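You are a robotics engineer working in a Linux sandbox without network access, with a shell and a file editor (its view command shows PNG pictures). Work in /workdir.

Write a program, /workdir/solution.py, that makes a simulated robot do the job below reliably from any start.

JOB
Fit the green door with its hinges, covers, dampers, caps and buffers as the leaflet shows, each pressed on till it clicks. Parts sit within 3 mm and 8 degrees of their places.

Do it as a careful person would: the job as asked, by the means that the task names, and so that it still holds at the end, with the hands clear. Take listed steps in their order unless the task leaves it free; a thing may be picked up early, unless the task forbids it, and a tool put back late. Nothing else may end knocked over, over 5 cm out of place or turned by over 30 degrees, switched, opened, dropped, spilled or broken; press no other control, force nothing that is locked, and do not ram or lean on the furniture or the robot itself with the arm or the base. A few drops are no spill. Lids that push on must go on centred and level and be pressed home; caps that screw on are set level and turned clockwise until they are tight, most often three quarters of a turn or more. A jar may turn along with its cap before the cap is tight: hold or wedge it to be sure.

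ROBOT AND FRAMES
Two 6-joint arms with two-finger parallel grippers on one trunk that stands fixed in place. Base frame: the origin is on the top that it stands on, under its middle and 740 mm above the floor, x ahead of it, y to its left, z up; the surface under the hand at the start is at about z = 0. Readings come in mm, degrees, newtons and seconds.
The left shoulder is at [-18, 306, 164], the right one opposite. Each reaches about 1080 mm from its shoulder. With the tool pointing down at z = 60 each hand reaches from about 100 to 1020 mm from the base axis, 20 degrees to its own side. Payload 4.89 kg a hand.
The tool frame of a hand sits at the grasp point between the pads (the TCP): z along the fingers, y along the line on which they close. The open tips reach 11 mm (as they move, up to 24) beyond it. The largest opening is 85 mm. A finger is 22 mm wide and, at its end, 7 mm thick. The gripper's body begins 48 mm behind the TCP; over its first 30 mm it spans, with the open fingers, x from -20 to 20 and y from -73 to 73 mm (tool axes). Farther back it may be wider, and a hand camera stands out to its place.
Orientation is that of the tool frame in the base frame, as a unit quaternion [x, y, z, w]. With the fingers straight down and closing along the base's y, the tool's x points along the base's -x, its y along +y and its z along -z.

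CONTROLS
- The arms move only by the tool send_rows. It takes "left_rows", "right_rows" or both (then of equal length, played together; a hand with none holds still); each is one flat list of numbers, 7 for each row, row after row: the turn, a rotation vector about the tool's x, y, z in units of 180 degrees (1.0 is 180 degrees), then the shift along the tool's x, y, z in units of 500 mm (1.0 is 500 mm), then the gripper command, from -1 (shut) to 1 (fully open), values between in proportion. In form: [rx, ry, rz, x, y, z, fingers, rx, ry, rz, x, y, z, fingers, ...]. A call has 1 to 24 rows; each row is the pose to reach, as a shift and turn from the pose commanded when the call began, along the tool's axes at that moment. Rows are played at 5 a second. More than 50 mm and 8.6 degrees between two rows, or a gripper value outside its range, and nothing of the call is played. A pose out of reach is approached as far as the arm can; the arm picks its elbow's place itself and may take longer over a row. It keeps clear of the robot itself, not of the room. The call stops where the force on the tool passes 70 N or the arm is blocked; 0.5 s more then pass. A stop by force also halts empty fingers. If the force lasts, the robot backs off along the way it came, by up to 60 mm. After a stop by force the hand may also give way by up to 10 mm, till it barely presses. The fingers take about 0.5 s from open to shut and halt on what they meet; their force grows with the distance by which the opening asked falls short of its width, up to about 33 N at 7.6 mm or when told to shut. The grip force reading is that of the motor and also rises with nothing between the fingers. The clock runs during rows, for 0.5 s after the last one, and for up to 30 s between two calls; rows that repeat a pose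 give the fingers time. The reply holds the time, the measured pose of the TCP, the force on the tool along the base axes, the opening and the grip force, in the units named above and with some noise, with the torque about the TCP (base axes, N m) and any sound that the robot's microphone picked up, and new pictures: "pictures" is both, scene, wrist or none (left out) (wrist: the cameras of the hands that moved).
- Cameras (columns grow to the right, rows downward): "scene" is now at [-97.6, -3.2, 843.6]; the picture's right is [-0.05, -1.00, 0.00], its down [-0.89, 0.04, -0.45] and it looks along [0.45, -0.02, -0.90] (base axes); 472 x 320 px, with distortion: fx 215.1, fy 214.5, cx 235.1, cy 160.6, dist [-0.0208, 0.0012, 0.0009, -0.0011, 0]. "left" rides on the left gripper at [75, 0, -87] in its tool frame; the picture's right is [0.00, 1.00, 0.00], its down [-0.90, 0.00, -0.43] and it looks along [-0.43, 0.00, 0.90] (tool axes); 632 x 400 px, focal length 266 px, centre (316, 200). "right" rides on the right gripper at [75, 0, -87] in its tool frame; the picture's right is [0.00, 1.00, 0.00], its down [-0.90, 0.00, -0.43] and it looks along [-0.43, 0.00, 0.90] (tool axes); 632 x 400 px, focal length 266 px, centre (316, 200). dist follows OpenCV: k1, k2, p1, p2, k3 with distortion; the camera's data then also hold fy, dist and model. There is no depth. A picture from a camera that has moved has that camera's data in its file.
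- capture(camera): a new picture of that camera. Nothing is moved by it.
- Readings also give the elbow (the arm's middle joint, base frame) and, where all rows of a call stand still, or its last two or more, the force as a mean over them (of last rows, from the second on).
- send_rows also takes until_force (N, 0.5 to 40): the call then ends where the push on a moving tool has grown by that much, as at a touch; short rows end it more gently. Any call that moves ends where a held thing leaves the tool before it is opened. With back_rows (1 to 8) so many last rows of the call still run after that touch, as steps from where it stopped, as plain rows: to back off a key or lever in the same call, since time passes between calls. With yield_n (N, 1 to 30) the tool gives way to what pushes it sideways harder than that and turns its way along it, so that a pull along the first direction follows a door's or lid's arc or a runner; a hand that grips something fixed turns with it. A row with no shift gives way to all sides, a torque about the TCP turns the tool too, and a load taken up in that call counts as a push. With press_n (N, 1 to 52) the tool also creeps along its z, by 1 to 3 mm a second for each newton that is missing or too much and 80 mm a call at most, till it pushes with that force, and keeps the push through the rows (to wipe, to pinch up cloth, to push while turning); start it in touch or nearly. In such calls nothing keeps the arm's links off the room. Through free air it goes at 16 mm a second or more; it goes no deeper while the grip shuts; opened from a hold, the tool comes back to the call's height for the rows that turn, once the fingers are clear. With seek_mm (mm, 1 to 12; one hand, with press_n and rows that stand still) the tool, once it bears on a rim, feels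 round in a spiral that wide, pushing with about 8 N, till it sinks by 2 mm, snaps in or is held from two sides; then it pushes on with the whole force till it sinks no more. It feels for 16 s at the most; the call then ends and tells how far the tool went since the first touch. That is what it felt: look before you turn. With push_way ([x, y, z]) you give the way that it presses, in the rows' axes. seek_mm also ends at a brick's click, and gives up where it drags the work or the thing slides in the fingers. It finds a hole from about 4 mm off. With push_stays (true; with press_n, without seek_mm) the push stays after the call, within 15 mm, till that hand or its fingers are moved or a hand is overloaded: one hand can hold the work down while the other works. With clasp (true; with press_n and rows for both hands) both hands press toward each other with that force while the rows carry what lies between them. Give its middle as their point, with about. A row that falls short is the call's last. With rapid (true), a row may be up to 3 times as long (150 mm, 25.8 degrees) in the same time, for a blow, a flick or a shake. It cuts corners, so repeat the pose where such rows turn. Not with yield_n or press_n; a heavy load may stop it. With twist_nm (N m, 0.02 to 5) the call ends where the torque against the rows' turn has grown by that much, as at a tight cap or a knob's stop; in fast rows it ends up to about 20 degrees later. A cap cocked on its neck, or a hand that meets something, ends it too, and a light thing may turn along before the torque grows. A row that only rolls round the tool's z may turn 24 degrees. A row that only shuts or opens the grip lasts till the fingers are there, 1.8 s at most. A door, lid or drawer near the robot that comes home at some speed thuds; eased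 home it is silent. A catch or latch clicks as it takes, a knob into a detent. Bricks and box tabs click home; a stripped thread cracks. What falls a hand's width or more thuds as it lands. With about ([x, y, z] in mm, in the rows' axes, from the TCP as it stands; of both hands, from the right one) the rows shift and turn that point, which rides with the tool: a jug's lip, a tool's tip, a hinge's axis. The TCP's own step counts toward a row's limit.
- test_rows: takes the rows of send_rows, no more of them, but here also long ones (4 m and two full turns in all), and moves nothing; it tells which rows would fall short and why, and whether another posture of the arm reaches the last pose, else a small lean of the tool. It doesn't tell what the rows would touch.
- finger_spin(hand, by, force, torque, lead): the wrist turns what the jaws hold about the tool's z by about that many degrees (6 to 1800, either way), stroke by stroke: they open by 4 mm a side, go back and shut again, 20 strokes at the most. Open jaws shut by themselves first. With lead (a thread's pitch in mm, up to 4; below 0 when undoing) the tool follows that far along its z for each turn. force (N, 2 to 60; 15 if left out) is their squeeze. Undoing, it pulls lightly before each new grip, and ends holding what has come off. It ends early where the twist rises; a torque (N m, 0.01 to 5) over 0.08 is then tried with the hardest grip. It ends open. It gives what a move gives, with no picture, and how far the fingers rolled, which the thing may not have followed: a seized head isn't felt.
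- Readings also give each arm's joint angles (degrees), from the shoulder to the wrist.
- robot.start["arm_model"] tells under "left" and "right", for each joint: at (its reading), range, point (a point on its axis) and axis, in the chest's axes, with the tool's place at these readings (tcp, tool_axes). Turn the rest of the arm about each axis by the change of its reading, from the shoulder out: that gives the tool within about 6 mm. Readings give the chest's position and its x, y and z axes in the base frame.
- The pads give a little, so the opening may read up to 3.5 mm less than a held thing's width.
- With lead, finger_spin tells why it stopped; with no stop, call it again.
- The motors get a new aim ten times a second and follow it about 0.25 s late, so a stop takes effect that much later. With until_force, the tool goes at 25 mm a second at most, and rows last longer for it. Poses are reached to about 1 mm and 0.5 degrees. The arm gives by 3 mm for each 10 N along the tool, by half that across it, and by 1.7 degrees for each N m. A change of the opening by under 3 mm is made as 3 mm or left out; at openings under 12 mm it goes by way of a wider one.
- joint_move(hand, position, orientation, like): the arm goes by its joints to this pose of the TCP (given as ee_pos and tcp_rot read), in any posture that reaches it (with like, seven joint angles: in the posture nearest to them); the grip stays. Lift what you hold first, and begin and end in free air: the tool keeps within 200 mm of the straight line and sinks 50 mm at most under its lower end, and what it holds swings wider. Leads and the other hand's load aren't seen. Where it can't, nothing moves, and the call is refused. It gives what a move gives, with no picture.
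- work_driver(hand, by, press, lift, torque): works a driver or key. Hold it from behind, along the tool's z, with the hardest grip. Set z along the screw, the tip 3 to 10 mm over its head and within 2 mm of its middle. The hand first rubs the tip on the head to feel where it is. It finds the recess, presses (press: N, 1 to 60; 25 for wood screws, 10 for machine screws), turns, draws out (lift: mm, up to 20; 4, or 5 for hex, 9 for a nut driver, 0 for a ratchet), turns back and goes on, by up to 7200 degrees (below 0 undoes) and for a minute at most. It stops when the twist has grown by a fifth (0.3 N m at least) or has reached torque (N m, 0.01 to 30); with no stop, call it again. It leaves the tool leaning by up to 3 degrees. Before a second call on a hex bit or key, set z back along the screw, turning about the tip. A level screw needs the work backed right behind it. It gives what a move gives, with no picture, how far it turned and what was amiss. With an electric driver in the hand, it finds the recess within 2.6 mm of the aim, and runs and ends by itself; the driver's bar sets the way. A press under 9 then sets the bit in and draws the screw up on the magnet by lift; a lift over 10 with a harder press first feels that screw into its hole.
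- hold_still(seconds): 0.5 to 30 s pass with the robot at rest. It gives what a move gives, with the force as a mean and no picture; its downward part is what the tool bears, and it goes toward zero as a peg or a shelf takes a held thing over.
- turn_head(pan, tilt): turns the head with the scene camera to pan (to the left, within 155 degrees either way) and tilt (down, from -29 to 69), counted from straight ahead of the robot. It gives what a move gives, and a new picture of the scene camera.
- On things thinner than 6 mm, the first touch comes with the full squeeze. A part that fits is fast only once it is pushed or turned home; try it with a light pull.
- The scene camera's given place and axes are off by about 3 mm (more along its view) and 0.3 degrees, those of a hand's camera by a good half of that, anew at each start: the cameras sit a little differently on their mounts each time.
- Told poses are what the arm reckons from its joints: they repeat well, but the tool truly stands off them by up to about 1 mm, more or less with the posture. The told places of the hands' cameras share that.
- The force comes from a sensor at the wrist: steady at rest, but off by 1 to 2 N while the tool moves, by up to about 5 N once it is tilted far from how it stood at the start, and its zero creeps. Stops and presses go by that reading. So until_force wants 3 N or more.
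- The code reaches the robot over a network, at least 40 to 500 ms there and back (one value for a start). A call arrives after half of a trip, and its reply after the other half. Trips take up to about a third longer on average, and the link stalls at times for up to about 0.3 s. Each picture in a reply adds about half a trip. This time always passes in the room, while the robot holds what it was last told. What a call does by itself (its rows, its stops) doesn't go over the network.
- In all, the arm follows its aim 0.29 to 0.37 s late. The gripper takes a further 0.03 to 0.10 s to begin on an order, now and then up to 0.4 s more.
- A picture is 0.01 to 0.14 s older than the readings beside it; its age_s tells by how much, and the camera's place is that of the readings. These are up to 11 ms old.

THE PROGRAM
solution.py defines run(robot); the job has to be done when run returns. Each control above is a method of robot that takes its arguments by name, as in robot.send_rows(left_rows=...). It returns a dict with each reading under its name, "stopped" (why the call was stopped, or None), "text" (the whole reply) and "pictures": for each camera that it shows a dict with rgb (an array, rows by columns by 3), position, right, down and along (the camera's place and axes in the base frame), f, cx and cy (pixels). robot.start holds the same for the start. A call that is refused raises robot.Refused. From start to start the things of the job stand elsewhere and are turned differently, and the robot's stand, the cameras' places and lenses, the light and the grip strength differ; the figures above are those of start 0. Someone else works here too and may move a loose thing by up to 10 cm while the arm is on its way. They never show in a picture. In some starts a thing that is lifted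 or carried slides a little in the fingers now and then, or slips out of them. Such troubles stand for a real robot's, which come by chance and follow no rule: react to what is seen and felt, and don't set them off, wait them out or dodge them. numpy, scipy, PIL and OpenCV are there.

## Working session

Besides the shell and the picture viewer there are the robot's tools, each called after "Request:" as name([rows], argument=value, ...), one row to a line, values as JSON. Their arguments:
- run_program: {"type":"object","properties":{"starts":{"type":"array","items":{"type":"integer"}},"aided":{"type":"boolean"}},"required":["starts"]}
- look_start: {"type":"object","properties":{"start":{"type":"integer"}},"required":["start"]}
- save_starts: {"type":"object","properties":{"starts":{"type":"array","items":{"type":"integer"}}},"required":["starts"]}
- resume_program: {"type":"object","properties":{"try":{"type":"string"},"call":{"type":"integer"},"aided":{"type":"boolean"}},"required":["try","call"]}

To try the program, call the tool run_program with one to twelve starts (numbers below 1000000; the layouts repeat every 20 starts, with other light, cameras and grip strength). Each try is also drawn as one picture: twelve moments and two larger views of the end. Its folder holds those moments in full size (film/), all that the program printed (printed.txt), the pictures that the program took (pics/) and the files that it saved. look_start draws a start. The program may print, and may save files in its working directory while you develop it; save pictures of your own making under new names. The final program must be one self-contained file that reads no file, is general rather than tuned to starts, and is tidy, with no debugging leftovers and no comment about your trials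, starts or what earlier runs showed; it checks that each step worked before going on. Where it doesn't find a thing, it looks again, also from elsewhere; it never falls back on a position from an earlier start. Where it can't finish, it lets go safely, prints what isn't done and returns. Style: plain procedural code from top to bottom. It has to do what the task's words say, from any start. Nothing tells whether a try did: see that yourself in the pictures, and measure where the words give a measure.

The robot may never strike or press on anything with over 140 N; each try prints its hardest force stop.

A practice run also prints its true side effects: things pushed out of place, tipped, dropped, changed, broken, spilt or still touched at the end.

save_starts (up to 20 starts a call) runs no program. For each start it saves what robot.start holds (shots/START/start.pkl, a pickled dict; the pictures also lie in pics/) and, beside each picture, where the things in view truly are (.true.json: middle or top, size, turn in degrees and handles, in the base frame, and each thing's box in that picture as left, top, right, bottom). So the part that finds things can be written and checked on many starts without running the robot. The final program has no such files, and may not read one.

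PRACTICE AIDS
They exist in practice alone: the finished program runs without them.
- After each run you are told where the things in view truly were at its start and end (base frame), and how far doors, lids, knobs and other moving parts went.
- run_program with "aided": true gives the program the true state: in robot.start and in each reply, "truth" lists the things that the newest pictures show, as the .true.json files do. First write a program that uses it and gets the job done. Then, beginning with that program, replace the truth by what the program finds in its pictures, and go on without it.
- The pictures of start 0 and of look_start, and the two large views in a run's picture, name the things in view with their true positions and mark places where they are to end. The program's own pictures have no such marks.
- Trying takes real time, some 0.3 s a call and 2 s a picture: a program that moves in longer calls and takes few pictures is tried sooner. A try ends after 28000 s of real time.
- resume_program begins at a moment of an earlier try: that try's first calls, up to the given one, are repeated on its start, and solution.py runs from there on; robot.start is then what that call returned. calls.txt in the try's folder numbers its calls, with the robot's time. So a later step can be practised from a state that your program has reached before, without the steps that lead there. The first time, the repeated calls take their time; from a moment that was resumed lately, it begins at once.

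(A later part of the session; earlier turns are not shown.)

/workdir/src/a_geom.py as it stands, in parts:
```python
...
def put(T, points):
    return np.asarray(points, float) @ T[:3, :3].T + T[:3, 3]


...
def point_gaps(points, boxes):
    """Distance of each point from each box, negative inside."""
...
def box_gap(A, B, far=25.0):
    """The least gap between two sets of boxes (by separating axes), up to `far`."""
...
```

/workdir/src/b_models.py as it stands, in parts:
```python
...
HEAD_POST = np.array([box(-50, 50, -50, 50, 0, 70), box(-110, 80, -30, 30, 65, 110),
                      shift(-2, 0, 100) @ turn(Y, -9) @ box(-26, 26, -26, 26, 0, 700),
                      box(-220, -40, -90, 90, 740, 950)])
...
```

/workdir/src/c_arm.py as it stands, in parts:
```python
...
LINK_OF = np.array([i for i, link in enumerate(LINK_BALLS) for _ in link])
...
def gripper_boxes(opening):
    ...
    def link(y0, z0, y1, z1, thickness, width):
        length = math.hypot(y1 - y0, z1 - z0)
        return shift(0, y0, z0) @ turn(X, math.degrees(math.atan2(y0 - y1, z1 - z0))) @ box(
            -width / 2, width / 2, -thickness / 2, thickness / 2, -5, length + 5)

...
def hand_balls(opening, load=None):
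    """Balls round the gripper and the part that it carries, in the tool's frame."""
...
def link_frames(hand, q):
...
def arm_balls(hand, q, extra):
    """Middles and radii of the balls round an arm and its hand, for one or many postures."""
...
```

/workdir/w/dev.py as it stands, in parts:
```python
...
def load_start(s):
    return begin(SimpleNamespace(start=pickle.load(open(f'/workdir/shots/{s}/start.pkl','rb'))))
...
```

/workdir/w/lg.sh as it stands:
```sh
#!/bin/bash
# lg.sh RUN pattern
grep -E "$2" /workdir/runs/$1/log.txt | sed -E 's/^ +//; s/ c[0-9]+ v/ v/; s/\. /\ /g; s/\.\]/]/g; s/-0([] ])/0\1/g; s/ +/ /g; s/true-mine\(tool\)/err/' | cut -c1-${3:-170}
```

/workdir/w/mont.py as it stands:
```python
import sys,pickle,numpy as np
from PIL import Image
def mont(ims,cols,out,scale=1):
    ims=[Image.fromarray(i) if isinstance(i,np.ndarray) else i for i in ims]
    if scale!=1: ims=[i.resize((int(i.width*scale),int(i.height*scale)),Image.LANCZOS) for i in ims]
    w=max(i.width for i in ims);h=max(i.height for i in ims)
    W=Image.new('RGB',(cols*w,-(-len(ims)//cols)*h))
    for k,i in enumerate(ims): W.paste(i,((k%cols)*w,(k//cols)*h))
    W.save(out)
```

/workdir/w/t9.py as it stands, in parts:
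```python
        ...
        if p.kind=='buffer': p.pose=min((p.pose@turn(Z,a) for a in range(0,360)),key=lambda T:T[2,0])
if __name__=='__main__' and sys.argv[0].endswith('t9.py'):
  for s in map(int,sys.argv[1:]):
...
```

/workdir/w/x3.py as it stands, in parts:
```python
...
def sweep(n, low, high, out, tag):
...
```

Request:
run_program(starts=[8,3,10], aided=true)

```text
start 8: the program ran to its end; ended at 1108 s after 520 calls; force stops 0; side effects: none; picture: runs/019_start8/film.png
truly, at the start (base frame, mm): green cupboard door middle [280.0, 90.0, 25.0], turned -90.0 degrees; cup hinge middle [296.0, 338.0, 22.0], turned -156.0 degrees; cup hinge middle [416.0, -283.0, 26.0], turned 86.0 degrees; cup cover middle [224.0, 477.0, 12.0], turned 94.0 degrees; cup cover middle [295.0, -166.0, 13.0], turned 105.0 degrees; hinge damper middle [281.0, 467.0, 20.0], turned 139.0 degrees; hinge damper middle [146.0, -253.0, 20.0], turned 105.0 degrees; arm cap middle [173.0, 390.0, 15.0], turned -51.0 degrees; arm cap middle [238.0, -263.0, 15.0], turned -148.0 degrees; leaflet middle [575.0, 90.0, 133.0], turned -90.0 degrees; leaflet middle [509.0, -750.0, 133.0], turned -90.0 degrees; pad plate middle [345.0, -625.0, 5.0], turned -90.0 degrees; hinge parts board middle [315.0, 90.0, 13.0], turned -90.0 degrees
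truly, at the end (base frame, mm): green cupboard door middle [276.0, 88.0, 25.0], turned -89.0 degrees; cup hinge middle [378.0, 206.0, 41.0], turned -89.0 degrees; cup hinge middle [384.0, -24.0, 41.0], turned -89.0 degrees; cup cover middle [343.0, -25.0, 39.0], turned -89.0 degrees; cup cover middle [337.0, 205.0, 39.0], turned -88.0 degrees; hinge damper middle [374.0, 206.0, 58.0], turned -88.0 degrees; hinge damper middle [380.0, -24.0, 58.0], turned -88.0 degrees; arm cap middle [151.0, 383.0, 11.0], turned -77.0 degrees; arm cap middle [411.0, 207.0, 53.0], turned -88.0 degrees; door buffer middle [170.0, -183.0, 15.0], turned 145.0 degrees; hinge parts board middle [316.0, 91.0, 13.0], turned -90.0 degrees; leaflet middle [575.0, 90.0, 133.0], turned -90.0 degrees
Setback: the hinge is not seen to lie on its seat.
Setback: the cover is not seen to lie on its seat.
Setback: the fingers can't get at a cap.
Setback: a cap is not where it was thought to be.
Setback: the fingers can't get at a cap.
Setback: the fingers can't get at a cap.
Setback: the fingers can't get at a cap.
Setback: the fingers can't get at a cap.
Setback: the fingers can't get at a cap.
Setback: the fingers can't get at a cap.
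Not fitted: cap, buffer, buffer.
dev: sim 1107.7 real 2123 cpu 175 views 115

start 3: the program ran to its end; ended at 194 s after 100 calls; force stops 0; side effects: none; picture: runs/019_start3/film.png
truly, at the start (base frame, mm): green cupboard door middle [330.0, 90.0, 25.0], turned -90.0 degrees; cup hinge middle [530.0, 430.0, 19.0], turned -87.0 degrees; cup hinge middle [350.0, -301.0, 15.0], turned 18.0 degrees; cup cover middle [273.0, 478.0, 13.0], turned 26.0 degrees; cup cover middle [212.0, -149.0, 11.0], turned 55.0 degrees; hinge damper middle [317.0, 354.0, 20.0], turned 89.0 degrees; hinge damper middle [301.0, -179.0, 20.0], turned -134.0 degrees; arm cap middle [341.0, 443.0, 15.0], turned 113.0 degrees; arm cap middle [261.0, -249.0, 15.0], turned -7.0 degrees; door buffer middle [418.0, -170.0, 19.0], turned 136.0 degrees; leaflet middle [625.0, 90.0, 133.0], turned -90.0 degrees; leaflet middle [559.0, -750.0, 133.0], turned -90.0 degrees; hinge parts board middle [365.0, 90.0, 13.0], turned -90.0 degrees; pad plate middle [395.0, -625.0, 5.0], turned -90.0 degrees; spares block middle [225.0, -575.0, 8.0], turned -90.0 degrees; new rubber mount middle [203.0, -595.0, 28.0], turned -90.0 degrees
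truly, at the end (base frame, mm): green cupboard door middle [330.0, 90.0, 25.0], turned -90.0 degrees; cup hinge middle [530.0, 430.0, 19.0], turned -87.0 degrees; cup hinge middle [350.0, -301.0, 15.0], turned 18.0 degrees; cup cover middle [273.0, 478.0, 13.0], turned 26.0 degrees; cup cover middle [212.0, -149.0, 11.0], turned 55.0 degrees; hinge damper middle [317.0, 354.0, 20.0], turned 89.0 degrees; hinge damper middle [301.0, -179.0, 20.0], turned -134.0 degrees; arm cap middle [341.0, 443.0, 15.0], turned 113.0 degrees; arm cap middle [261.0, -249.0, 15.0], turned -7.0 degrees; door buffer middle [266.0, 317.0, 16.0], turned -90.0 degrees; leaflet middle [625.0, 90.0, 133.0], turned -90.0 degrees; hinge parts board middle [365.0, 90.0, 13.0], turned -90.0 degrees; cracked rubber mount middle [293.0, -555.0, 28.0], turned -90.0 degrees
start bore centre in buffer frame [-6.2 -0.7  2.1] [416.8 -169.6  18.8][60.8 90. -0.]
try 0 bore centre in buffer frame [-6.2 -7.8  1.5] [411.1 -165.1  18.8][56.7 90. -0.]
try 1 bore centre in buffer frame [-6.2 -0.9  1.7] [416.7 -169.1  18.8][55.1 90.  0.]
try 2 bore centre in buffer frame [  30.4  198.7 -152.9] [335.2 69.8 40.6][-18.7 84.5 180.]
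Not fitted: hinge, hinge, cover, cover, damper, damper, cap, cap, buffer, buffer.
dev: sim 193.9 real 306 cpu 29 views 30

start 10: the program ran to its end; ended at 1244 s after 599 calls; force stops 0; side effects: none; picture: runs/019_start10/film.png
truly, at the start (base frame, mm): green cupboard door middle [248.0, -1.0, 22.0], turned 175.0 degrees; cup hinge middle [257.0, 307.0, 24.0], turned 12.0 degrees; cup hinge middle [403.0, -268.0, 32.0], turned -90.0 degrees; cup cover middle [246.0, 376.0, 13.0], turned 139.0 degrees; cup cover middle [198.0, -353.0, 13.0], turned 44.0 degrees; hinge damper middle [384.0, 408.0, 12.0], turned -106.0 degrees; hinge damper middle [284.0, -296.0, 20.0], turned -138.0 degrees; arm cap middle [456.0, 357.0, 15.0], turned -112.0 degrees; arm cap middle [280.0, -358.0, 15.0], turned -105.0 degrees; door buffer middle [422.0, -348.0, 16.0], turned 136.0 degrees; leaflet middle [575.0, -10.0, 133.0], turned -90.0 degrees; hinge parts board middle [315.0, -10.0, 13.0], turned -90.0 degrees; cracked rubber mount middle [243.0, -655.0, 28.0], turned -90.0 degrees; cracked rubber mount middle [198.0, -655.0, 28.0], turned -90.0 degrees; new rubber mount middle [243.0, -695.0, 28.0], turned -90.0 degrees; new rubber mount middle [198.0, -695.0, 28.0], turned -90.0 degrees
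truly, at the end (base frame, mm): green cupboard door middle [249.0, -1.0, 22.0], turned 175.0 degrees; cup hinge middle [355.0, -117.0, 34.0], turned 175.0 degrees; cup hinge middle [126.0, -97.0, 34.0], turned 175.0 degrees; cup cover middle [129.0, -56.0, 34.0], turned 175.0 degrees; cup cover middle [358.0, -76.0, 34.0], turned 175.0 degrees; hinge damper middle [126.0, -93.0, 51.0], turned 175.0 degrees; hinge damper middle [355.0, -113.0, 51.0], turned 175.0 degrees; arm cap middle [352.0, -150.0, 46.0], turned -5.0 degrees; arm cap middle [123.0, -130.0, 46.0], turned -5.0 degrees; door buffer middle [251.0, 204.0, 16.0], turned -176.0 degrees; door buffer middle [413.0, 57.0, 34.0], turned 170.0 degrees; leaflet middle [575.0, -10.0, 133.0], turned -90.0 degrees; hinge parts board middle [316.0, -10.0, 13.0], turned -90.0 degrees
Setback: the left arm can't get out of the way.
Setback: the left arm can't get out of the way.
Setback: the left arm can't get out of the way.
Setback: the left arm can't get out of the way.
Setback: the left arm can't get out of the way.
Setback: the left arm can't get out of the way.
Setback: the left arm can't get out of the way.
Setback: the left arm can't get out of the way.
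Setback: the left arm can't get out of the way.
Not fitted: buffer.
dev: sim 1244.1 real 2361 cpu 192 views 128
```

```bash
cd /workdir; w/lg.sh 019_start8 "==|Setback|plan_carry|DONE|shove|SHORT|inspect cap|search" 200; echo; w/lg.sh 019_start10 "==|Setback|plan_carry|DONE|shove|SHORT|search" 200 | awk '/== buffer/{f=1} f' | head -30
```

```text
== hinge c41 t71 setbacks 0
[94 v21] plan_carry hinge to seat c4 l w16/36 t17 at [31 0 32] room 0 e4 -> l w16/28 t0 at [31 0 32] room 0 e0 [352 205] cpu 3
[161 v27] confirm hinge DONE clicked True
== hinge c83 t161 setbacks 0
[167 v29] plan_carry hinge to seat c8 r w16/36 t3 at [31 0 33] room 0 e0 -> r w16/28 t0 at [31 0 33] room 0 e0 [353 -25] cpu 0
Setback: the hinge is not seen to lie on its seat.
== hinge c116 t233 setbacks 1
[240 v36] plan_carry hinge to seat c0 r w16/36 t0 at [31 0 31] room 0 e0 -> r w16/28 t0 at [31 0 31] room 0 e0 [353 -24] cpu 0
[298 v42] confirm hinge DONE clicked True
== cover c156 t298 setbacks 0
[305 v44] plan_carry cover to seat c80 r w23/35 t12 at [ 0 -28 24] room 4 e55 -> r w23/35 t15 at [ 0 -28 24] room 0 e2 [345 -27] cpu 1
[305 v44] plan_carry cover ASIDE c87 r w23/35 t12 at [ 0 -25 24] room 4 e54 -> r w23/35 t15 at [ 0 -25 24] room 0 e11 [282 86] cpu 1
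Setback: the cover is not seen to lie on its seat.
== cover c233 t443 setbacks 1
[448 v53] plan_carry cover to seat c4 r w69/85 t2 at [0 0 14] room 0 e2 -> r w69/81 t0 at [0 0 14] room 1 e2 [345 -27] cpu 0
[492 v58] confirm cover DONE clicked True
== cover c264 t492 setbacks 0
[499 v60] plan_carry cover to seat c9 r w69/85 t0 at [0 0 15] room 0 e0 -> r w69/81 t0 at [0 0 15] room 0 e5 [337 204] cpu 0
[556 v65] confirm cover DONE clicked True
== damper c302 t556 setbacks 0
[576 v67] plan_carry damper to seat c8 l w23/43 t15 at [-4 0 19] room 0 e4 -> l w23/35 t15 at [-4 0 19] room 0 e3 [379 205] cpu 1
[635 v72] confirm damper DONE clicked True
== damper c340 t635 setbacks 0
[641 v74] plan_carry damper to seat c93 r w21/41 t45 at [-22 -9 0] room 0 e10 -> l w23/35 t0 at [ 6 0 15] room 0 e9 [385 -25] HANDOVER cpu 4
[759 v81] confirm damper DONE clicked True
== cap c399 t759 setbacks 0
[766 v83] inspect cap r [238.4 -262.5 15][-57.4 0 0] moved 3.5 m0.76
[766 v83] plan_carry cap to seat c17 l w22/42 t0 at [0 0 20] room 0 e14 -> l w22/34 t0 at [0 0 20] room 0 e3 [411 206] cpu 1
[779 v85] inspect cap l [238.6 -262.5 14.2][122.3 -0.3 -0.9] moved 1.1 m0.82
[848 v90] confirm cap DONE clicked True
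== cap c446 t848 setbacks 0
[856 v92] inspect cap l [172.8 390.2 15][-141.3 0 0] moved 1.4 m0.75
[856 v92] plan_carry cap to seat NONE cpu 0
[856 v92] plan_carry cap ASIDE NONE cpu 1
<c456> SHORT left at [ 14 -6 147 95 113 -20] gap 10 goal [ 14 -2 148 100 113 -21] other [ 45 -3 131 128 90 117]
<c459> SHORT left at [ 14 -6 147 95 113 -20] gap 10 goal [ 14 -13 143 84 113 -20] other [ 45 -3 131 128 90 117]
<c460> SHORT left at [ 14 -6 147 95 113 -20] gap 10 goal [ 14 -13 143 84 113 -20] other [ 45 -3 131 128 90 117]
[883 v92] shove left [161.9 353.1 37][135.1 -50 180] moved [1 0 0] of [130 130 0]
== cap c460 t883 setbacks 1
[889 v94] inspect cap l [173 390.3 15][-141.1 0 0] moved 0.5 m0.75
[889 v94] plan_carry cap to seat NONE cpu 0
[889 v94] plan_carry cap ASIDE NONE cpu 1
Setback: the fingers can't get at a cap.
== cap c464 t889 setbacks 3
[903 v96] inspect cap l [173 390.2 15][39.2 0 0] moved 0.2 m0.75
[903 v96] plan_carry cap to seat NONE cpu 0
[903 v96] plan_carry cap ASIDE NONE cpu 1
[955 v96] shove right [194.6 417.6 39.1][-14.9 35 180] moved [ -40 -149 0] of [ -40 -149 0]
== cap c482 t955 setbacks 4
Setback: a cap is not where it was thought to be.
== cap c487 t967 setbacks 5
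[982 v102] search_part [150.9 383.5 11.8][-165.8 18.4 -2.1]
[990 v104] inspect cap l [151.1 383.2 10.8][-167.2 20.1 0] moved 2.0 m0.73
[990 v104] plan_carry cap to seat NONE cpu 0
[990 v104] plan_carry cap ASIDE NONE cpu 1
Setback: the fingers can't get at a cap.
== cap c499 t990 setbacks 7
[1010 v106] inspect cap l [151.1 383.2 10.8][-166.8 20.1 0] moved 0.1 m0.67
[1010 v106] plan_carry cap to seat NONE cpu 0
[1010 v106] plan_carry cap ASIDE NONE cpu 1
Setback: the fingers can't get at a cap.
== cap c503 t1010 setbacks 9
[1030 v108] inspect cap l [151.1 383 10.8][-167 20.1 0] moved 0.2 m0.64
[1030 v108] plan_carry cap to seat NONE cpu 0
[1030 v108] plan_carry cap ASIDE NONE cpu 1
Setback: the fingers can't get at a cap.
== cap c507 t1030 setbacks 11
[1050 v110] inspect cap l [151.1 383.1 10.8][-167.1 20.1 0] moved 0.1 m0.72
[1050 v110] plan_carry cap to seat NONE cpu 0
[1050 v110] plan_carry cap ASIDE NONE cpu 1
Setback: the fingers can't get at a cap.
== cap c511 t1050 setbacks 13
[1070 v112] inspect cap l [151.1 383.1 10.8][-167.1 20.1 0] moved 0.1 m0.74
[1070 v112] plan_carry cap to seat NONE cpu 0
[1070 v112] plan_carry cap ASIDE NONE cpu 1
Setback: the fingers can't get at a cap.
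== cap c515 t1070 setbacks 15
[1090 v114] inspect cap l [151.1 383.2 10.8][-167.4 20.1 0] moved 0.1 m0.70
[1090 v114] plan_carry cap to seat NONE cpu 0
[1090 v114] plan_carry cap ASIDE NONE cpu 1
Setback: the fingers can't get at a cap.

== buffer c412 t740 setbacks 0
[744 v89] plan_carry buffer to seat c118 r w8/28 t0 at [-20 0 -14] room 0 e70 -> l w14/26 t1 at [0 0 25] room 0 e6 lift 3 [413 57] HANDOVER cpu 10
[744 v89] plan_carry buffer ASIDE c82 r w14/34 t0 at [-20 0 4] room 0 e75 -> r w14/26 t1 at [-20 0 4] room 0 e7 [231 14] cpu 1
<c418> SHORT right at [ 70 35 95 147 81 -27] gap 7 goal [ 68 37 92 147 79 -30] other [ 35 -5 110 105 90 -1]
Setback: the left arm can't get out of the way.
== buffer c418 t763 setbacks 1
[786 v91] plan_carry buffer to seat NONE cpu 8
[786 v91] plan_carry buffer ASIDE c87 r w14/34 t0 at [-20 0 5] room 0 e79 -> r w14/26 t1 at [-20 0 5] room 0 e7 [231 14] cpu 1
Setback: the left arm can't get out of the way.
== buffer c426 t800 setbacks 3
[805 v93] plan_carry buffer to seat NONE cpu 8
[805 v93] plan_carry buffer ASIDE c94 r w18/38 t0 at [-20 -5 0] room 0 e74 -> r w18/30 t0 at [-20 -5 0] room 0 e14 [271 204] cpu 1
Setback: the left arm can't get out of the way.
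== buffer c435 t840 setbacks 0
<c436> SHORT right at [ 74 38 89 142 108 53] gap 9 goal [ -5 1 147 165 102 33] other [ 35 -5 110 105 90 37]
[859 v96] plan_carry buffer to seat NONE cpu 8
[859 v96] plan_carry buffer ASIDE c29 r w18/25 t0 at [-20 -7 0] room 14 e14 -> r w18/30 t1 at [-20 -7 0] room 0 e8 [269 -9] cpu 1
== buffer c461 t903 setbacks 1
[913 v100] plan_carry buffer to seat c50 r w8/28 t0 at [-21 0 -14] room 0 e1 -> l w14/26 t1 at [0 0 25] room 0 e6 lift 3 [413 57] HANDOVER cpu 8
[1038 v110] confirm buffer DONE clicked True
== buffer c528 t1038 setbacks 5
[1043 v112] plan_carry buffer to seat c128 r w8/28 t0 at [-20 0 -15] room 0 e71 -> l w14/26 t2 at [0 0 25] room 0 e9 lift 3 [98 84] HANDOVER cpu 4
[1043 v112] plan_carry buffer ASIDE c79 r w14/34 t0 at [-20 0 -4] room 0 e70 -> r w14/26 t2 at [-20 0 -4] room 0 e7 [230 14] cpu 1
<c534> SHORT right at [ 75 37 89 136 109 53] gap 12 goal [ 74 39 87 139 107 52] other [ 35 -5 110 105 90 36]
Setback: the left arm can't get out of the way.
== buffer c534 t1068 setbacks 6
[1088 v114] plan_carry buffer to seat NONE cpu 4
[1088 v114] plan_carry buffer ASIDE c90 r w14/34 t0 at [-20 0 2] room 0 e81 -> r w14/26 t2 at [-20 0 2] room 0 e8 [312 28] cpu 1
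Setback: the left arm can't get out of the way.
== buffer c544 t1099 setbacks 8
```

```bash
cd /workdir; ls w; grep -h "SHORT" runs/01[5-9]*/log.txt | cut -c1-200 | sed -E 's/ +/ /g; s/\. / /g' | awk '!s[$3$5$6$7]++' | head -30; grep -l test_rows w/*.py
```

```text
a.png
b.png
c5.npy
c5f.npy
dev.py
f0.py
fake.py
fit0.py
hooks.py
k.py
kin.py
lg.sh
lib0.py
lib1.py
lib2.py
m1.py
m2.py
m3.py
m4.py
meas.py
mont.py
o1
o2
scenes0.png
scenes1.png
state0.pkl
state1.pkl
state10.pkl
state12.pkl
state16.pkl
state17.pkl
state2.pkl
state3.pkl
state4.pkl
state8.pkl
sub.py
sum.py
t1.py
t10.py
t2.py
t3.py
t4.py
t5.py
t6.py
t7.py
t8.py
t9.py
tr.py
u1.py
u2.py
u3.py
u4.py
v1.py
v2.py
v3.py
v4.py
v5.py
v6.py
v7.py
v8.py
v9.py
x1.py
x2.py
x3.py
x4.py
y1.py
y10.py
y11.py
y12.py
y13.py
y2.py
y3.py
y4.py
y5.py
y6.py
y7.py
y8.py
y9.py
 <c93> SHORT right at [ 71 32 91 131 95 -67.] gap -10 goal [ 71 35 93 137 97 -84.] other [ 10 -5 110 105 90 38.]
 <c105> SHORT right at [ 70 40 76 113 94 -45.] gap -1 goal [ 78 36 87 128 113 -76.] other [ 10 -5 110 105 90 -86.]
 <c629> SHORT left at [ 70 -2 118 124 129 102.] gap 33 goal [ 69 9 117 115 136 109.] other [44 34 76 68 85 10.]
 <c716> SHORT left at [ 20 -13 139 124 90 49.] gap 22 goal [ 20 -14 138 122 90 50.] other [-10 -5 110 105 90 123.]
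 <c770> SHORT left at [ 19 -13 139 124 90 109.] gap 21 goal [ 20 -15 138 122 90 109.] other [-10 -5 110 105 90 123.]
 <c133> SHORT right at [ 57 16 113 129 90 -147.] gap 24 goal [ 57 15 112 128 90 -147.] other [ 6 -2 130 127 92 102.]
 <c186> SHORT left at [ 21 11 116 97 84 99.] gap 19 goal [ 21 11 114 95 85 100.] other [ 65 29 91 122 89 -31.]
 <c236> SHORT left at [ 40 -6 138 132 90 -107.] gap 24 goal [ 41 -8 137 129 90 -107.] other [ 49 45 62 107 87 42.]
 <c284> SHORT left at [ 17 5 124 114 88 -80.] gap 21 goal [ 18 4 122 111 88 -80.] other [ 65 29 92 123 89 -31.]
 <c380> SHORT left at [ 22 10 118 99 84 -80.] gap 22 goal [ 22 9 116 95 84 -79.] other [ 63 26 99 141 80 -32.]
 <c443> SHORT right at [ 57 17 112 129 90 137.] gap 24 goal [ 57 15 112 127 90 137.] other [ -4 -8 133 124 93 92.]
 <c507> SHORT right at [ 55 21 106 127 90 62.] gap 24 goal [ 55 20 105 125 90 61.] other [ 20 -37 148 102 106 -63.]
 <c825> SHORT right at [ 59 24 101 125 90 -114.] gap 18 goal [ 59 23 100 123 90 -114.] other [ 20 13 112 124 92 -154.]
 <c147> SHORT right at [69 69 18 74 80 -1.] gap 3 goal [69 67 28 81 80 -0.] other [135 -5 110 105 90 -6.]
 <c151> SHORT left at [ 80 37 93 141 114 45.] gap 1 goal [ 79 39 93 144 113 44.] other [100 -25 120 95 90 -93.]
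 <c418> SHORT right at [ 70 35 95 147 81 -27.] gap 7 goal [ 68 37 92 147 79 -30.] other [ 35 -5 110 105 90 -1.]
 <c436> SHORT right at [ 74 38 89 142 108 53.] gap 9 goal [ -5 1 147 165 102 33.] other [ 35 -5 110 105 90 37.]
 <c534> SHORT right at [ 75 37 89 136 109 53.] gap 12 goal [ 74 39 87 139 107 52.] other [ 35 -5 110 105 90 36.]
 <c565> SHORT right at [ 69 42 68 90 85 -162.] gap -14 goal [ 70 45 66 90 86 -171.] other [ 10 -5 110 105 90 -79.]
 <c456> SHORT left at [ 14 -6 147 95 113 -20.] gap 10 goal [ 14 -2 148 100 113 -21.] other [ 45 -3 131 128 90 117.]
w/x3.py
```

```bash
cd /workdir && cat w/x3.py | head -40; grep -h -i -m6 "fall short\|would" runs/*/printed.txt runs/*/log.txt 2>/dev/null | cut -c1-500 | head -12
```

```text
import re
def try_poses(hand, poses):
    back, rows = inv(tool_pose(hand)), []
    for T in poses:
        step = back @ T
        rows += [*rotation_vector(step) / 180, *step[:3, 3] / 500, W.grip[hand] / 42.5 - 1]
    return W.robot.test_rows(**{hand + "_rows": [float(v) for v in rows]})["text"]
def sweep(n, low, high, out, tag):
    R = W.random; q0 = posture("right"); done = 0
    while done < n:
        T = shift(*R.uniform(low, high)) @ spin(np.r_[R.normal(0, 22, 2), 0]) @ turn(Z, R.uniform(0, 360)) @ DOWN
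        q = solve_arm("right", T, False)
        if q is None or abs(q[5] - q0[5]) > 130 or not 25 < q[4] < 155 or abs(q[5]) > 170 or not -20 < q[3] < 260: continue
        qs = q0 + np.outer(np.r_[0.2, 0.35, np.linspace(0.45, 1, 22)], q - q0)
        try: text = try_poses("right", link_frames("right", qs)[-1])
        except Exception as e: continue
        out.append((tag, qs, posture("left"), opening("left"), opening("right"), text)); done += 1
def experiment(robot):
    views = begin(robot); out = []
    W.board, W.door = rough_board(views), rough_door(views)
    set_fingers("right", 40)
    for left in ([10., -5, 110, 105, 90, -5], [-25., -25, 120, 95, 90, 0], [-70., -25, 120, 95, 90, 0]):
        try: travel("left", np.array(left))
        except Setback as e: print(e); continue
        travel("right", np.array([50., 10, 100, 110, 90, -30]))
        sweep(90, (90, 230, 20), (260, 520, 120), out, "base")
    travel("left", np.array([10., -5, 110, 105, 90, -5]))
    travel("right", np.array([10., -10, 115, 105, 90, 0]))
    sweep(120, (120, -520, 10), (260, -280, 200), out, "own")
    sweep(70, (40, -200, 20), (170, 100, 200), out, "post")
    for pose in (fingertip_pose((330, 60, 50), 0), fingertip_pose((330, 0, 50), 70, 25, 90)):
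        travel("right", np.array([10., -10, 115, 105, 90, 0]))
        go("left", pose, 0)
        p = pose[:3, 3]
        sweep(110, p - (130, 110, 0), p + (130, 20, 80), out, "hand")
    pickle.dump(out, open("sweep.pkl", "wb"))
[68, 41, 82, 131, 76, -61] {'right hand would fall short': 'row 5 (row 5: the arm would meet the other arm; short by 18.0 mm and 1.0 degrees; no clear posture reaches the last pose from here; it does with the tool turned by [-9.0, 11.0, 4.0] degrees about the base axes)', 'pictures': {}} right hand would fall short: row 5 (row 5: the arm would meet the other arm; short by 18.0 mm and 1.0 degrees; no clear posture reaches the last pose from here; it does with the tool turned by [-9.0, 11.0, 4.0] 
[72, 41, 82, 131, 76, -61] {'right hand would fall short': 'row 4, 5 (row 4: the arm would meet the other arm; short by 32.0 mm and 2.0 degrees; no clear posture reaches the last pose from here)', 'pictures': {}} right hand would fall short: row 4, 5 (row 4: the arm would meet the other arm; short by 32.0 mm and 2.0 degrees; no clear posture reaches the last pose from here) 0.3307826519012451
[75, 28, 93, 118, 92, -150] {'right hand would fall short': 'row 4, 5 (row 4: the arm would meet the other arm; short by 16.0 mm and 7.0 degrees; no clear posture reaches the last pose from here)', 'pictures': {}} right hand would fall short: row 4, 5 (row 4: the arm would meet the other arm; short by 16.0 mm and 7.0 degrees; no clear posture reaches the last pose from here) 0.36210203170776367
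[20, -44, 156, 106, 97, 0] {'right hand would fall short': "row 10 (row 10: the arm would meet the robot's body; short by 28.0 mm and 6.0 degrees; no clear posture reaches the last pose from here; it does with the tool turned by [-14.0, -5.0, 2.0] degrees about the base axes)", 'pictures': {}} right hand would fall short: row 10 (row 10: the arm would meet the robot's body; short by 28.0 mm and 6.0 degrees; no clear posture reaches the last pose from here; it does with the tool turned by [-14.0,
[68, 41, 82, 131, 76, -61] {'right hand would fall short': 'row 5 (row 5: the arm would meet the other arm; short by 18.0 mm and 1.0 degrees; no clear posture reaches the last pose from here; it does with the tool turned by [-9.0, 11.0, 4.0] degrees about the base axes)', 'pictures': {}} right hand would fall short: row 5 (row 5: the arm would meet the other arm; short by 18.0 mm and 1.0 degrees; no clear posture reaches the last pose from here; it does with the tool turned by [-9.0, 11.0, 4.0] 
[72, 41, 82, 131, 76, -61] {'right hand would fall short': 'row 4, 5 (row 4: the arm would meet the other arm; short by 32.0 mm and 2.0 degrees; no clear posture reaches the last pose from here)', 'pictures': {}} right hand would fall short: row 4, 5 (row 4: the arm would meet the other arm; short by 32.0 mm and 2.0 degrees; no clear posture reaches the last pose from here) 0.3307826519012451
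[75, 28, 93, 118, 92, -150] {'right hand would fall short': 'row 4, 5 (row 4: the arm would meet the other arm; short by 16.0 mm and 7.0 degrees; no clear posture reaches the last pose from here)', 'pictures': {}} right hand would fall short: row 4, 5 (row 4: the arm would meet the other arm; short by 16.0 mm and 7.0 degrees; no clear posture reaches the last pose from here) 0.36210203170776367
[20, -44, 156, 106, 97, 0] {'right hand would fall short': "row 10 (row 10: the arm would meet the robot's body; short by 28.0 mm and 6.0 degrees; no clear posture reaches the last pose from here; it does with the tool turned by [-14.0, -5.0, 2.0] degrees about the base axes)", 'pictures': {}} right hand would fall short: row 10 (row 10: the arm would meet the robot's body; short by 28.0 mm and 6.0 degrees; no clear posture reaches the last pose from here; it does with the tool turned by [-14.0,
```

```bash
cd /workdir && ls runs/*/sweep.pkl; cat > /tmp/c1.py <<'E'
exec(open('/workdir/w/dev.py').read())
import re,collections
load_start(0)
out=pickle.load(open(glob.glob('runs/*/sweep.pkl')[-1],'rb'))
print(collections.Counter((o[0],re.findall(r"row \d+: ([^;]*)",o[5])[0] if 'row ' in o[5] and re.findall(r"row \d+: ([^;]*)",o[5]) else o[5][:30]) for o in out))
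print([o[5] for o in out if o[0]=='own' and 'short' in o[5]][:2])
def pairs(q,ql,ol,orr):
    m,r=arm_balls('right',q,hand_balls(orr)); link=np.r_[LINK_OF,np.full(12,5)]
    m2,r2=arm_balls('left',ql,hand_balls(ol))
    D=norm(m[:,None]-m2[None],axis=2)-r[:,None]-r2[None]
    S=norm(m[:,None]-m[None],axis=2)-r[:,None]-r[None]
    mask=((link[:,None]>=3)&(link[None]<=1))|((link[:,None]==5)&(link[None]==2))
    S[~mask]=999
    P=point_gaps(m,HEAD_POST)-r[:,None]; P[link==0]=999
    best=min((D.min(),'O',np.unravel_index(D.argmin(),D.shape)),(S.min(),'S',np.unravel_index(S.argmin(),S.shape)),(P.min(),'P',np.unravel_index(P.argmin(),P.shape)))
    return best[0],(best[1],int(best[2][0]),int(best[2][1]))
res=collections.defaultdict(list)
for tag,qs,ql,ol,orr,text in out:
    m=re.findall(r"row (\d+): ([^;]*)",text)
    if m and 'meet' in m[0][1]:
        k=int(m[0][0])-1
        g,key=pairs(qs[k],ql,ol,orr); g0,_=pairs(qs[max(k-1,0)],ql,ol,orr)
        if g0-g<25: res[key].append((round(g0),round(g)))
for k in sorted(res): print(k,res[k][:9])
print(LINK_OF)
E
python3 /tmp/c1.py
```

```text
runs/013_start7/sweep.pkl
Counter({('base', 'the arm would meet the other arm'): 154, ('hand', 'every row is in reach'): 141, ('own', "the arm would meet the robot's body"): 79, ('hand', 'the arm would meet the other arm'): 77, ('post', 'every row is in reach'): 50, ('own', 'every row is in reach'): 41, ('base', 'every row is in reach'): 26, ('post', "the arm would meet the robot's body"): 17, ('post', 'the arm would meet the other arm'): 2, ('hand', "the arm would meet the robot's body"): 2, ('post', 'joint 6 at its end (1 is at the shoulder)'): 1})
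["right hand would fall short: row 9, 10, 11, 12, 13, 14, 15, 16, 17, 18, 19, 20, 21, 22, 23, 24 (row 9: the arm would meet the robot's body; short by 5.0 mm and 2.0 degrees; no clear posture reaches the last pose from here)", "right hand would fall short: row 22, 23, 24 (row 22: the arm would meet the robot's body; short by 5.0 mm and 1.0 degrees; no clear posture reaches the last pose from here)"]
('O', 32, 8) [(3, -10), (-4, -15), (-11, -24), (5, 3), (1, -11)]
('O', 32, 9) [(-13, -24)]
('O', 32, 36) [(-2, -10), (2, -5)]
('O', 33, 8) [(9, 2), (2, -7)]
('O', 33, 36) [(2, -6), (-6, -11)]
('O', 34, 8) [(-1, -10)]
('O', 34, 10) [(-3, -10)]
('O', 34, 36) [(6, -4), (4, -6)]
('O', 35, 32) [(-5, -5)]
('O', 35, 35) [(-12, -14), (-6, -14), (-4, -16), (-23, -27)]
('O', 35, 36) [(1, -10), (-8, -9), (1, -8)]
('O', 35, 43) [(-14, -16), (-5, -12), (-8, -16), (-10, -11), (-7, -10), (-9, -13)]
('O', 36, 8) [(8, -2), (14, -1)]
('O', 36, 10) [(-5, -12), (3, -7)]
('O', 36, 32) [(-23, -23), (18, 6), (-16, -16), (0, -10), (-2, -2), (0, 0), (11, -4), (1, -14), (2, 2)]
('O', 36, 35) [(-7, -15), (-8, -13), (-8, -19)]
('O', 36, 43) [(-1, 3), (-9, -12), (-9, -14), (-12, -19)]
('O', 37, 36) [(9, -6), (9, -5), (6, -4)]
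('O', 38, 35) [(7, -3), (-1, -10)]
('O', 38, 36) [(-2, -12), (-3, -7), (-3, -10)]
('O', 38, 43) [(0, -10)]
('O', 39, 35) [(-11, -14)]
('O', 40, 6) [(4, 1)]
('O', 40, 43) [(-47, -44)]
('O', 42, 43) [(-49, -44)]
('O', 42, 46) [(-32, -34), (-23, -24)]
('O', 43, 5) [(10, -2), (3, -2), (4, -7)]
('O', 43, 6) [(-7, -14), (-7, -13), (-14, -21), (2, -9), (0, -7), (-14, -26), (-5, -17), (-13, -23), (-14, -23)]
('O', 43, 8) [(10, 8)]
('O', 43, 38) [(-13, -18), (-3, -10), (0, -10), (-3, -6), (-6, -9), (-1, -13)]
('O', 43, 39) [(-8, -10), (-30, -31), (-10, -14)]
('O', 43, 40) [(-12, -19)]
('O', 43, 45) [(-2, -9)]
('O', 44, 41) [(-46, -51)]
('O', 45, 3) [(4, -5)]
('O', 45, 4) [(-11, -17), (-1, -10), (-5, -9)]
('O', 45, 5) [(-9, -15), (-12, -21), (-14, -23), (-1, -8)]
('O', 45, 6) [(-10, -17), (-7, -16), (-5, -12), (-5, -8), (-5, -14), (-3, -5), (-10, -16), (-4, -9), (-9, -18)]
('O', 45, 38) [(-12, -20), (-16, -23), (-6, -12), (-2, -13)]
('O', 45, 39) [(-33, -32), (-29, -34)]
('O', 45, 41) [(-41, -50), (-28, -35)]
('O', 45, 43) [(-17, -20)]
('O', 45, 46) [(-23, -30)]
('O', 46, 6) [(3, -6)]
('O', 46, 43) [(-39, -39)]
('O', 47, 6) [(-8, -15)]
('O', 49, 42) [(-30, -35)]
('O', 49, 46) [(-31, -29)]
('O', 50, 4) [(-3, -11), (7, -1)]
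('O', 50, 5) [(-5, -13), (0, -8)]
('O', 50, 6) [(0, -6), (3, -5), (-1, -8), (-9, -16), (-7, -16), (-18, -24), (-13, -20), (-6, -9), (-5, -8)]
('O', 50, 39) [(-36, -39), (-5, -12), (-18, -27), (-12, -22), (-9, -18), (-15, -22), (-19, -26)]
('O', 50, 40) [(-37, -41), (-28, -35), (-21, -28), (-46, -48)]
('O', 50, 41) [(-17, -24), (-59, -56), (-33, -33), (-32, -40), (-33, -38)]
('O', 50, 42) [(-20, -26)]
('O', 50, 43) [(-35, -29)]
('O', 51, 2) [(-3, -12)]
('O', 51, 6) [(4, 0), (-16, -23), (-2, -9), (-6, -8), (-10, -12), (-10, -17), (-14, -20), (-8, -12), (-6, -12)]
('O', 51, 45) [(-37, -37)]
('O', 51, 46) [(-20, -21), (-2, -10), (-16, -23), (-31, -35)]
('P', 17, 2) [(-8, -8), (-11, -16), (-5, -10)]
('P', 18, 2) [(-14, -20), (-5, -11), (-11, -18), (15, 3), (-2, -13), (1, -11), (0, -11)]
('P', 32, 2) [(-26, -39), (-12, -17), (-22, -38), (-25, -40)]
('P', 42, 1) [(-29, -30)]
('P', 43, 2) [(-18, -31), (-16, -30), (-23, -32)]
('P', 47, 1) [(5, -6)]
('P', 50, 1) [(-17, -27)]
('P', 51, 1) [(-36, -35)]
('S', 32, 6) [(25, 17), (10, 14), (26, 18)]
('S', 32, 7) [(29, 21), (28, 19), (29, 21), (34, 26)]
('S', 43, 4) [(15, 10), (-10, -18)]
('S', 43, 5) [(-8, -15), (-8, -15), (0, -8), (2, -6), (3, -8)]
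('S', 43, 6) [(0, -8), (6, -4), (-5, -11), (4, -3), (1, -6), (-3, -10), (3, -4), (-4, -11), (15, 11)]
('S', 46, 3) [(14, 8)]
('S', 46, 5) [(2, -4), (5, 2), (6, 0), (7, 0)]
('S', 46, 6) [(-1, -8), (13, 7)]
('S', 47, 3) [(-1, -7), (2, -6)]
('S', 47, 4) [(-10, -19), (-1, -7), (-5, -14)]
('S', 47, 5) [(6, -1), (1, -6)]
('S', 47, 6) [(-7, -13), (0, -9), (4, -4)]
('S', 49, 0) [(9, 0)]
('S', 49, 1) [(22, 14)]
('S', 49, 3) [(7, -1)]
('S', 49, 4) [(8, 1)]
('S', 49, 5) [(2, -10), (6, -6), (4, -9), (5, -6)]
('S', 49, 6) [(-11, -11), (8, -2), (-1, -13), (-7, -11)]
('S', 50, 5) [(-1, -3)]
('S', 50, 6) [(6, -2), (7, 0), (18, 14)]
('S', 51, 5) [(-3, -10), (-8, -14), (4, -4), (-3, -10)]
('S', 51, 6) [(6, -3), (3, -6), (9, 0), (6, -4), (11, -2), (-13, -20)]
('S', 53, 2) [(15, 11)]
('S', 53, 4) [(-1, -8), (-12, -20)]
('S', 53, 6) [(7, -4), (4, -4), (9, -3), (5, -3), (2, -6), (15, 5), (11, 4), (9, -4)]
[0 0 0 0 0 0 0 1 1 1 1 1 1 1 1 1 1 1 1 2 2 2 2 2 2 2 2 2 2 2 2 2 3 3 3 3 4 4 4 4 4 4]
```

```bash
cd /workdir && cat > /tmp/c2.py <<'E'
exec(open('/workdir/w/dev.py').read())
import re,collections
load_start(0)
out=pickle.load(open(glob.glob('runs/*/sweep.pkl')[-1],'rb'))
CAPS=[('sh',0,(0,0,-100),(0,0,20),60),('u1',1,(0,-38,0),(0,-158,0),60),('u2',1,(0,-138,0),(0,-138,400),50),
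('f1',2,(0,-27,0),(0,-147,0),55),('f2',2,(0,-7,10),(0,-7,390),38),('w1',2,(0,13,392),(0,-127,392),40),
('w2',3,(-10,0,0),(110,0,0),40),('w3',4,(0,0,-262),(0,0,-182),40),('ee',4,(0,0,-182),(0,0,-178),38)]
def caps(hand,q):
    F=link_frames(hand,q)
    return [(n,l,put(F[l],np.linspace(a,b,25)),r) for n,l,a,b,r in CAPS],F[-1]
def dists(q,ql,ol,orr):
    A,TA=caps('right',q); B,TB=caps('left',ql); d={}
    ga,gb=TA@gripper_boxes(orr),TB@gripper_boxes(ol)
    GN=['pad','fin','knu','lk','lk2']*2+['palm','body','back','cam','brk']
    for n,l,p,r in A:
        for n2,l2,p2,r2 in B: d['O',n,n2]=norm(p[:,None]-p2[None],axis=2).min()-r-r2
        for n2,l2,p2,r2 in A:
            if l>=3 and l2<=1: d['S',n,n2]=norm(p[:,None]-p2[None],axis=2).min()-r-r2
        g=point_gaps(p,gb).min(0)-r; d['O',n,GN[g.argmin()]]=g.min()
        if l<=2 and n!='w1': g=point_gaps(p,ga).min(0)-r; d['S',GN[g.argmin()],n]=g.min()
        if l>0: g=point_gaps(p,HEAD_POST).min(0)-r; d['P',n,int(g.argmin())]=g.min()
    for n2,l2,p2,r2 in B:
        g=point_gaps(p2,ga).min(0)-r2; d['O',GN[g.argmin()],n2]=g.min()
    d['O','grip','grip']=box_gap(ga,gb,80); d['P','grip',0]=box_gap(ga,HEAD_POST,80)
    k=min(d,key=d.get); return d[k],k
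if __name__=='__main__':
  res=collections.defaultdict(list); ok=collections.defaultdict(list)
  for tag,qs,ql,ol,orr,text in out:
    m=re.findall(r"row (\d+): ([^;]*)",text)
    if m and 'meet' in m[0][1]:
        k=int(m[0][0])-1
        g,key=dists(qs[k],ql,ol,orr); g0,_=dists(qs[max(k-1,0)],ql,ol,orr)
        if g0-g<25: res[key].append((round(g0),round(g)))
    elif not m:
        g,key=dists(qs[-1],ql,ol,orr); ok[key].append(round(g))
  for k in sorted(res,key=str): print(k,len(res[k]),' '.join(f'{a}/{b}' for a,b in res[k][:14]),'ok',sorted(ok[k])[:3])
E
python3 /tmp/c2.py
```

```text
('O', 'back', 'sh') 2 19/10 15/5 ok []
('O', 'back', 'u1') 13 14/6 3/-5 13/4 13/6 16/10 11/3 8/-1 13/4 7/-1 16/11 7/-1 8/0 10/5 ok [21, 25, 26]
('O', 'back', 'w3') 4 -1/-8 -11/-9 3/-8 -18/-23 ok []
('O', 'body', 'u1') 3 13/4 12/9 17/14 ok [17]
('O', 'body', 'w2') 5 -17/-25 1/-3 -12/-20 1/-8 -4/-13 ok []
('O', 'body', 'w3') 1 -9/-9 ok []
('O', 'cam', 'ee') 1 -25/-22 ok []
('O', 'cam', 'u1') 16 24/12 17/17 8/3 17/7 19/10 6/-2 23/14 22/10 -1/-13 9/-4 0/-11 4/-7 12/-2 -4/-7 ok [15, 17, 49]
('O', 'cam', 'u2') 1 29/17 ok [51]
('O', 'cam', 'w3') 6 -3/-7 3/-7 0/-4 0/-4 -3/-5 -2/-11 ok [-11]
('O', 'grip', 'grip') 28 19/9 -25/-31 0/-7 3/-6 -6/-13 -19/-23 -41/-44 -7/-13 -28/-22 -21/-23 -22/-29 -9/-17 -20/-26 -25/-31 ok [-41, -40, -40]
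('O', 'knu', 'sh') 1 16/8 ok [55]
('O', 'knu', 'u1') 10 1/-6 15/9 9/7 10/2 13/7 3/-5 -1/-8 2/-6 14/9 4/0 ok [16]
('O', 'lk', 'sh') 1 31/20 ok []
('O', 'lk', 'u1') 41 20/13 23/17 22/16 27/19 20/12 21/13 11/4 10/1 3/-3 10/3 13/10 20/18 14/13 20/14 ok [38, 45]
('O', 'lk', 'w3') 2 -4/-12 -8/-13 ok []
('O', 'lk2', 'u1') 1 12/6 ok []
('O', 'w2', 'cam') 8 -12/-17 -5/-14 11/5 -8/-16 -13/-13 -4/-4 18/15 -8/-8 ok []
('O', 'w2', 'u2') 12 24/16 1/-9 11/0 13/5 4/-5 0/-11 -7/-19 14/6 17/8 0/-9 27/18 14/4 ok [17]
('O', 'w2', 'w2') 19 -3/-3 4/4 4/4 7/7 -2/-2 -13/-13 0/0 2/2 3/-5 -12/-13 -16/-11 -5/-13 9/-1 -3/-16 ok []
('O', 'w2', 'w3') 3 6/-6 7/0 -6/-8 ok []
('O', 'w3', 'cam') 6 8/10 -5/-9 -4/-10 3/-7 -2/-9 13/13 ok [-23, 32, 51]
('O', 'w3', 'u2') 5 -3/-11 7/-4 21/12 15/2 27/13 ok []
('O', 'w3', 'w2') 34 -18/-18 -11/-11 5/-4 16/3 6/-8 12/4 12/12 5/5 15/29 29/12 18/18 22/20 -13/-13 17/51 ok [-11, -1]
('O', 'w3', 'w3') 2 13/-2 0/-7 ok []
('P', 'f1', 2) 17 -9/-15 1/-5 -5/-12 21/9 3/-8 -5/-8 -8/-10 -11/-13 6/-6 5/-5 13/9 15/6 18/16 13/8 ok [5, 5, 51]
('P', 'grip', 0) 7 -14/-27 34/33 7/-2 -13/-25 -14/-28 -29/-27 -20/-31 ok [-31, -20, -16]
('P', 'w2', 2) 5 -23/-36 -7/-12 -19/-34 -15/-27 -21/-37 ok [-17, -4, 14]
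('S', 'cam', 'u1') 18 12/4 8/1 8/0 22/14 25/15 12/6 19/12 18/10 33/28 12/4 19/10 11/5 20/9 10/3 ok [14, 14, 18]
('S', 'fin', 'sh') 2 27/19 43/35 ok [29, 70]
('S', 'fin', 'u1') 8 26/14 24/16 21/14 22/11 6/-1 31/23 26/18 10/6 ok [65]
('S', 'knu', 'sh') 2 33/25 17/9 ok []
('S', 'knu', 'u1') 12 14/8 24/15 10/1 16/9 20/12 27/20 24/15 19/13 25/15 28/14 14/8 6/-1 ok [41, 45, 49]
('S', 'lk', 'sh') 2 18/12 36/30 ok []
('S', 'lk', 'u1') 10 19/15 28/20 22/16 31/24 25/22 25/17 37/33 29/21 31/25 22/15 ok [30, 41, 43]
('S', 'lk2', 'u1') 1 16/7 ok []
('S', 'pad', 'sh') 1 33/28 ok [23]
('S', 'pad', 'u1') 10 21/9 24/17 24/16 28/16 19/12 21/14 21/7 27/17 25/13 27/15 ok [31, 61, 73]
('S', 'w2', 'u1') 1 39/38 ok []
('S', 'w2', 'u2') 4 44/37 44/35 45/36 42/34 ok [50]
```

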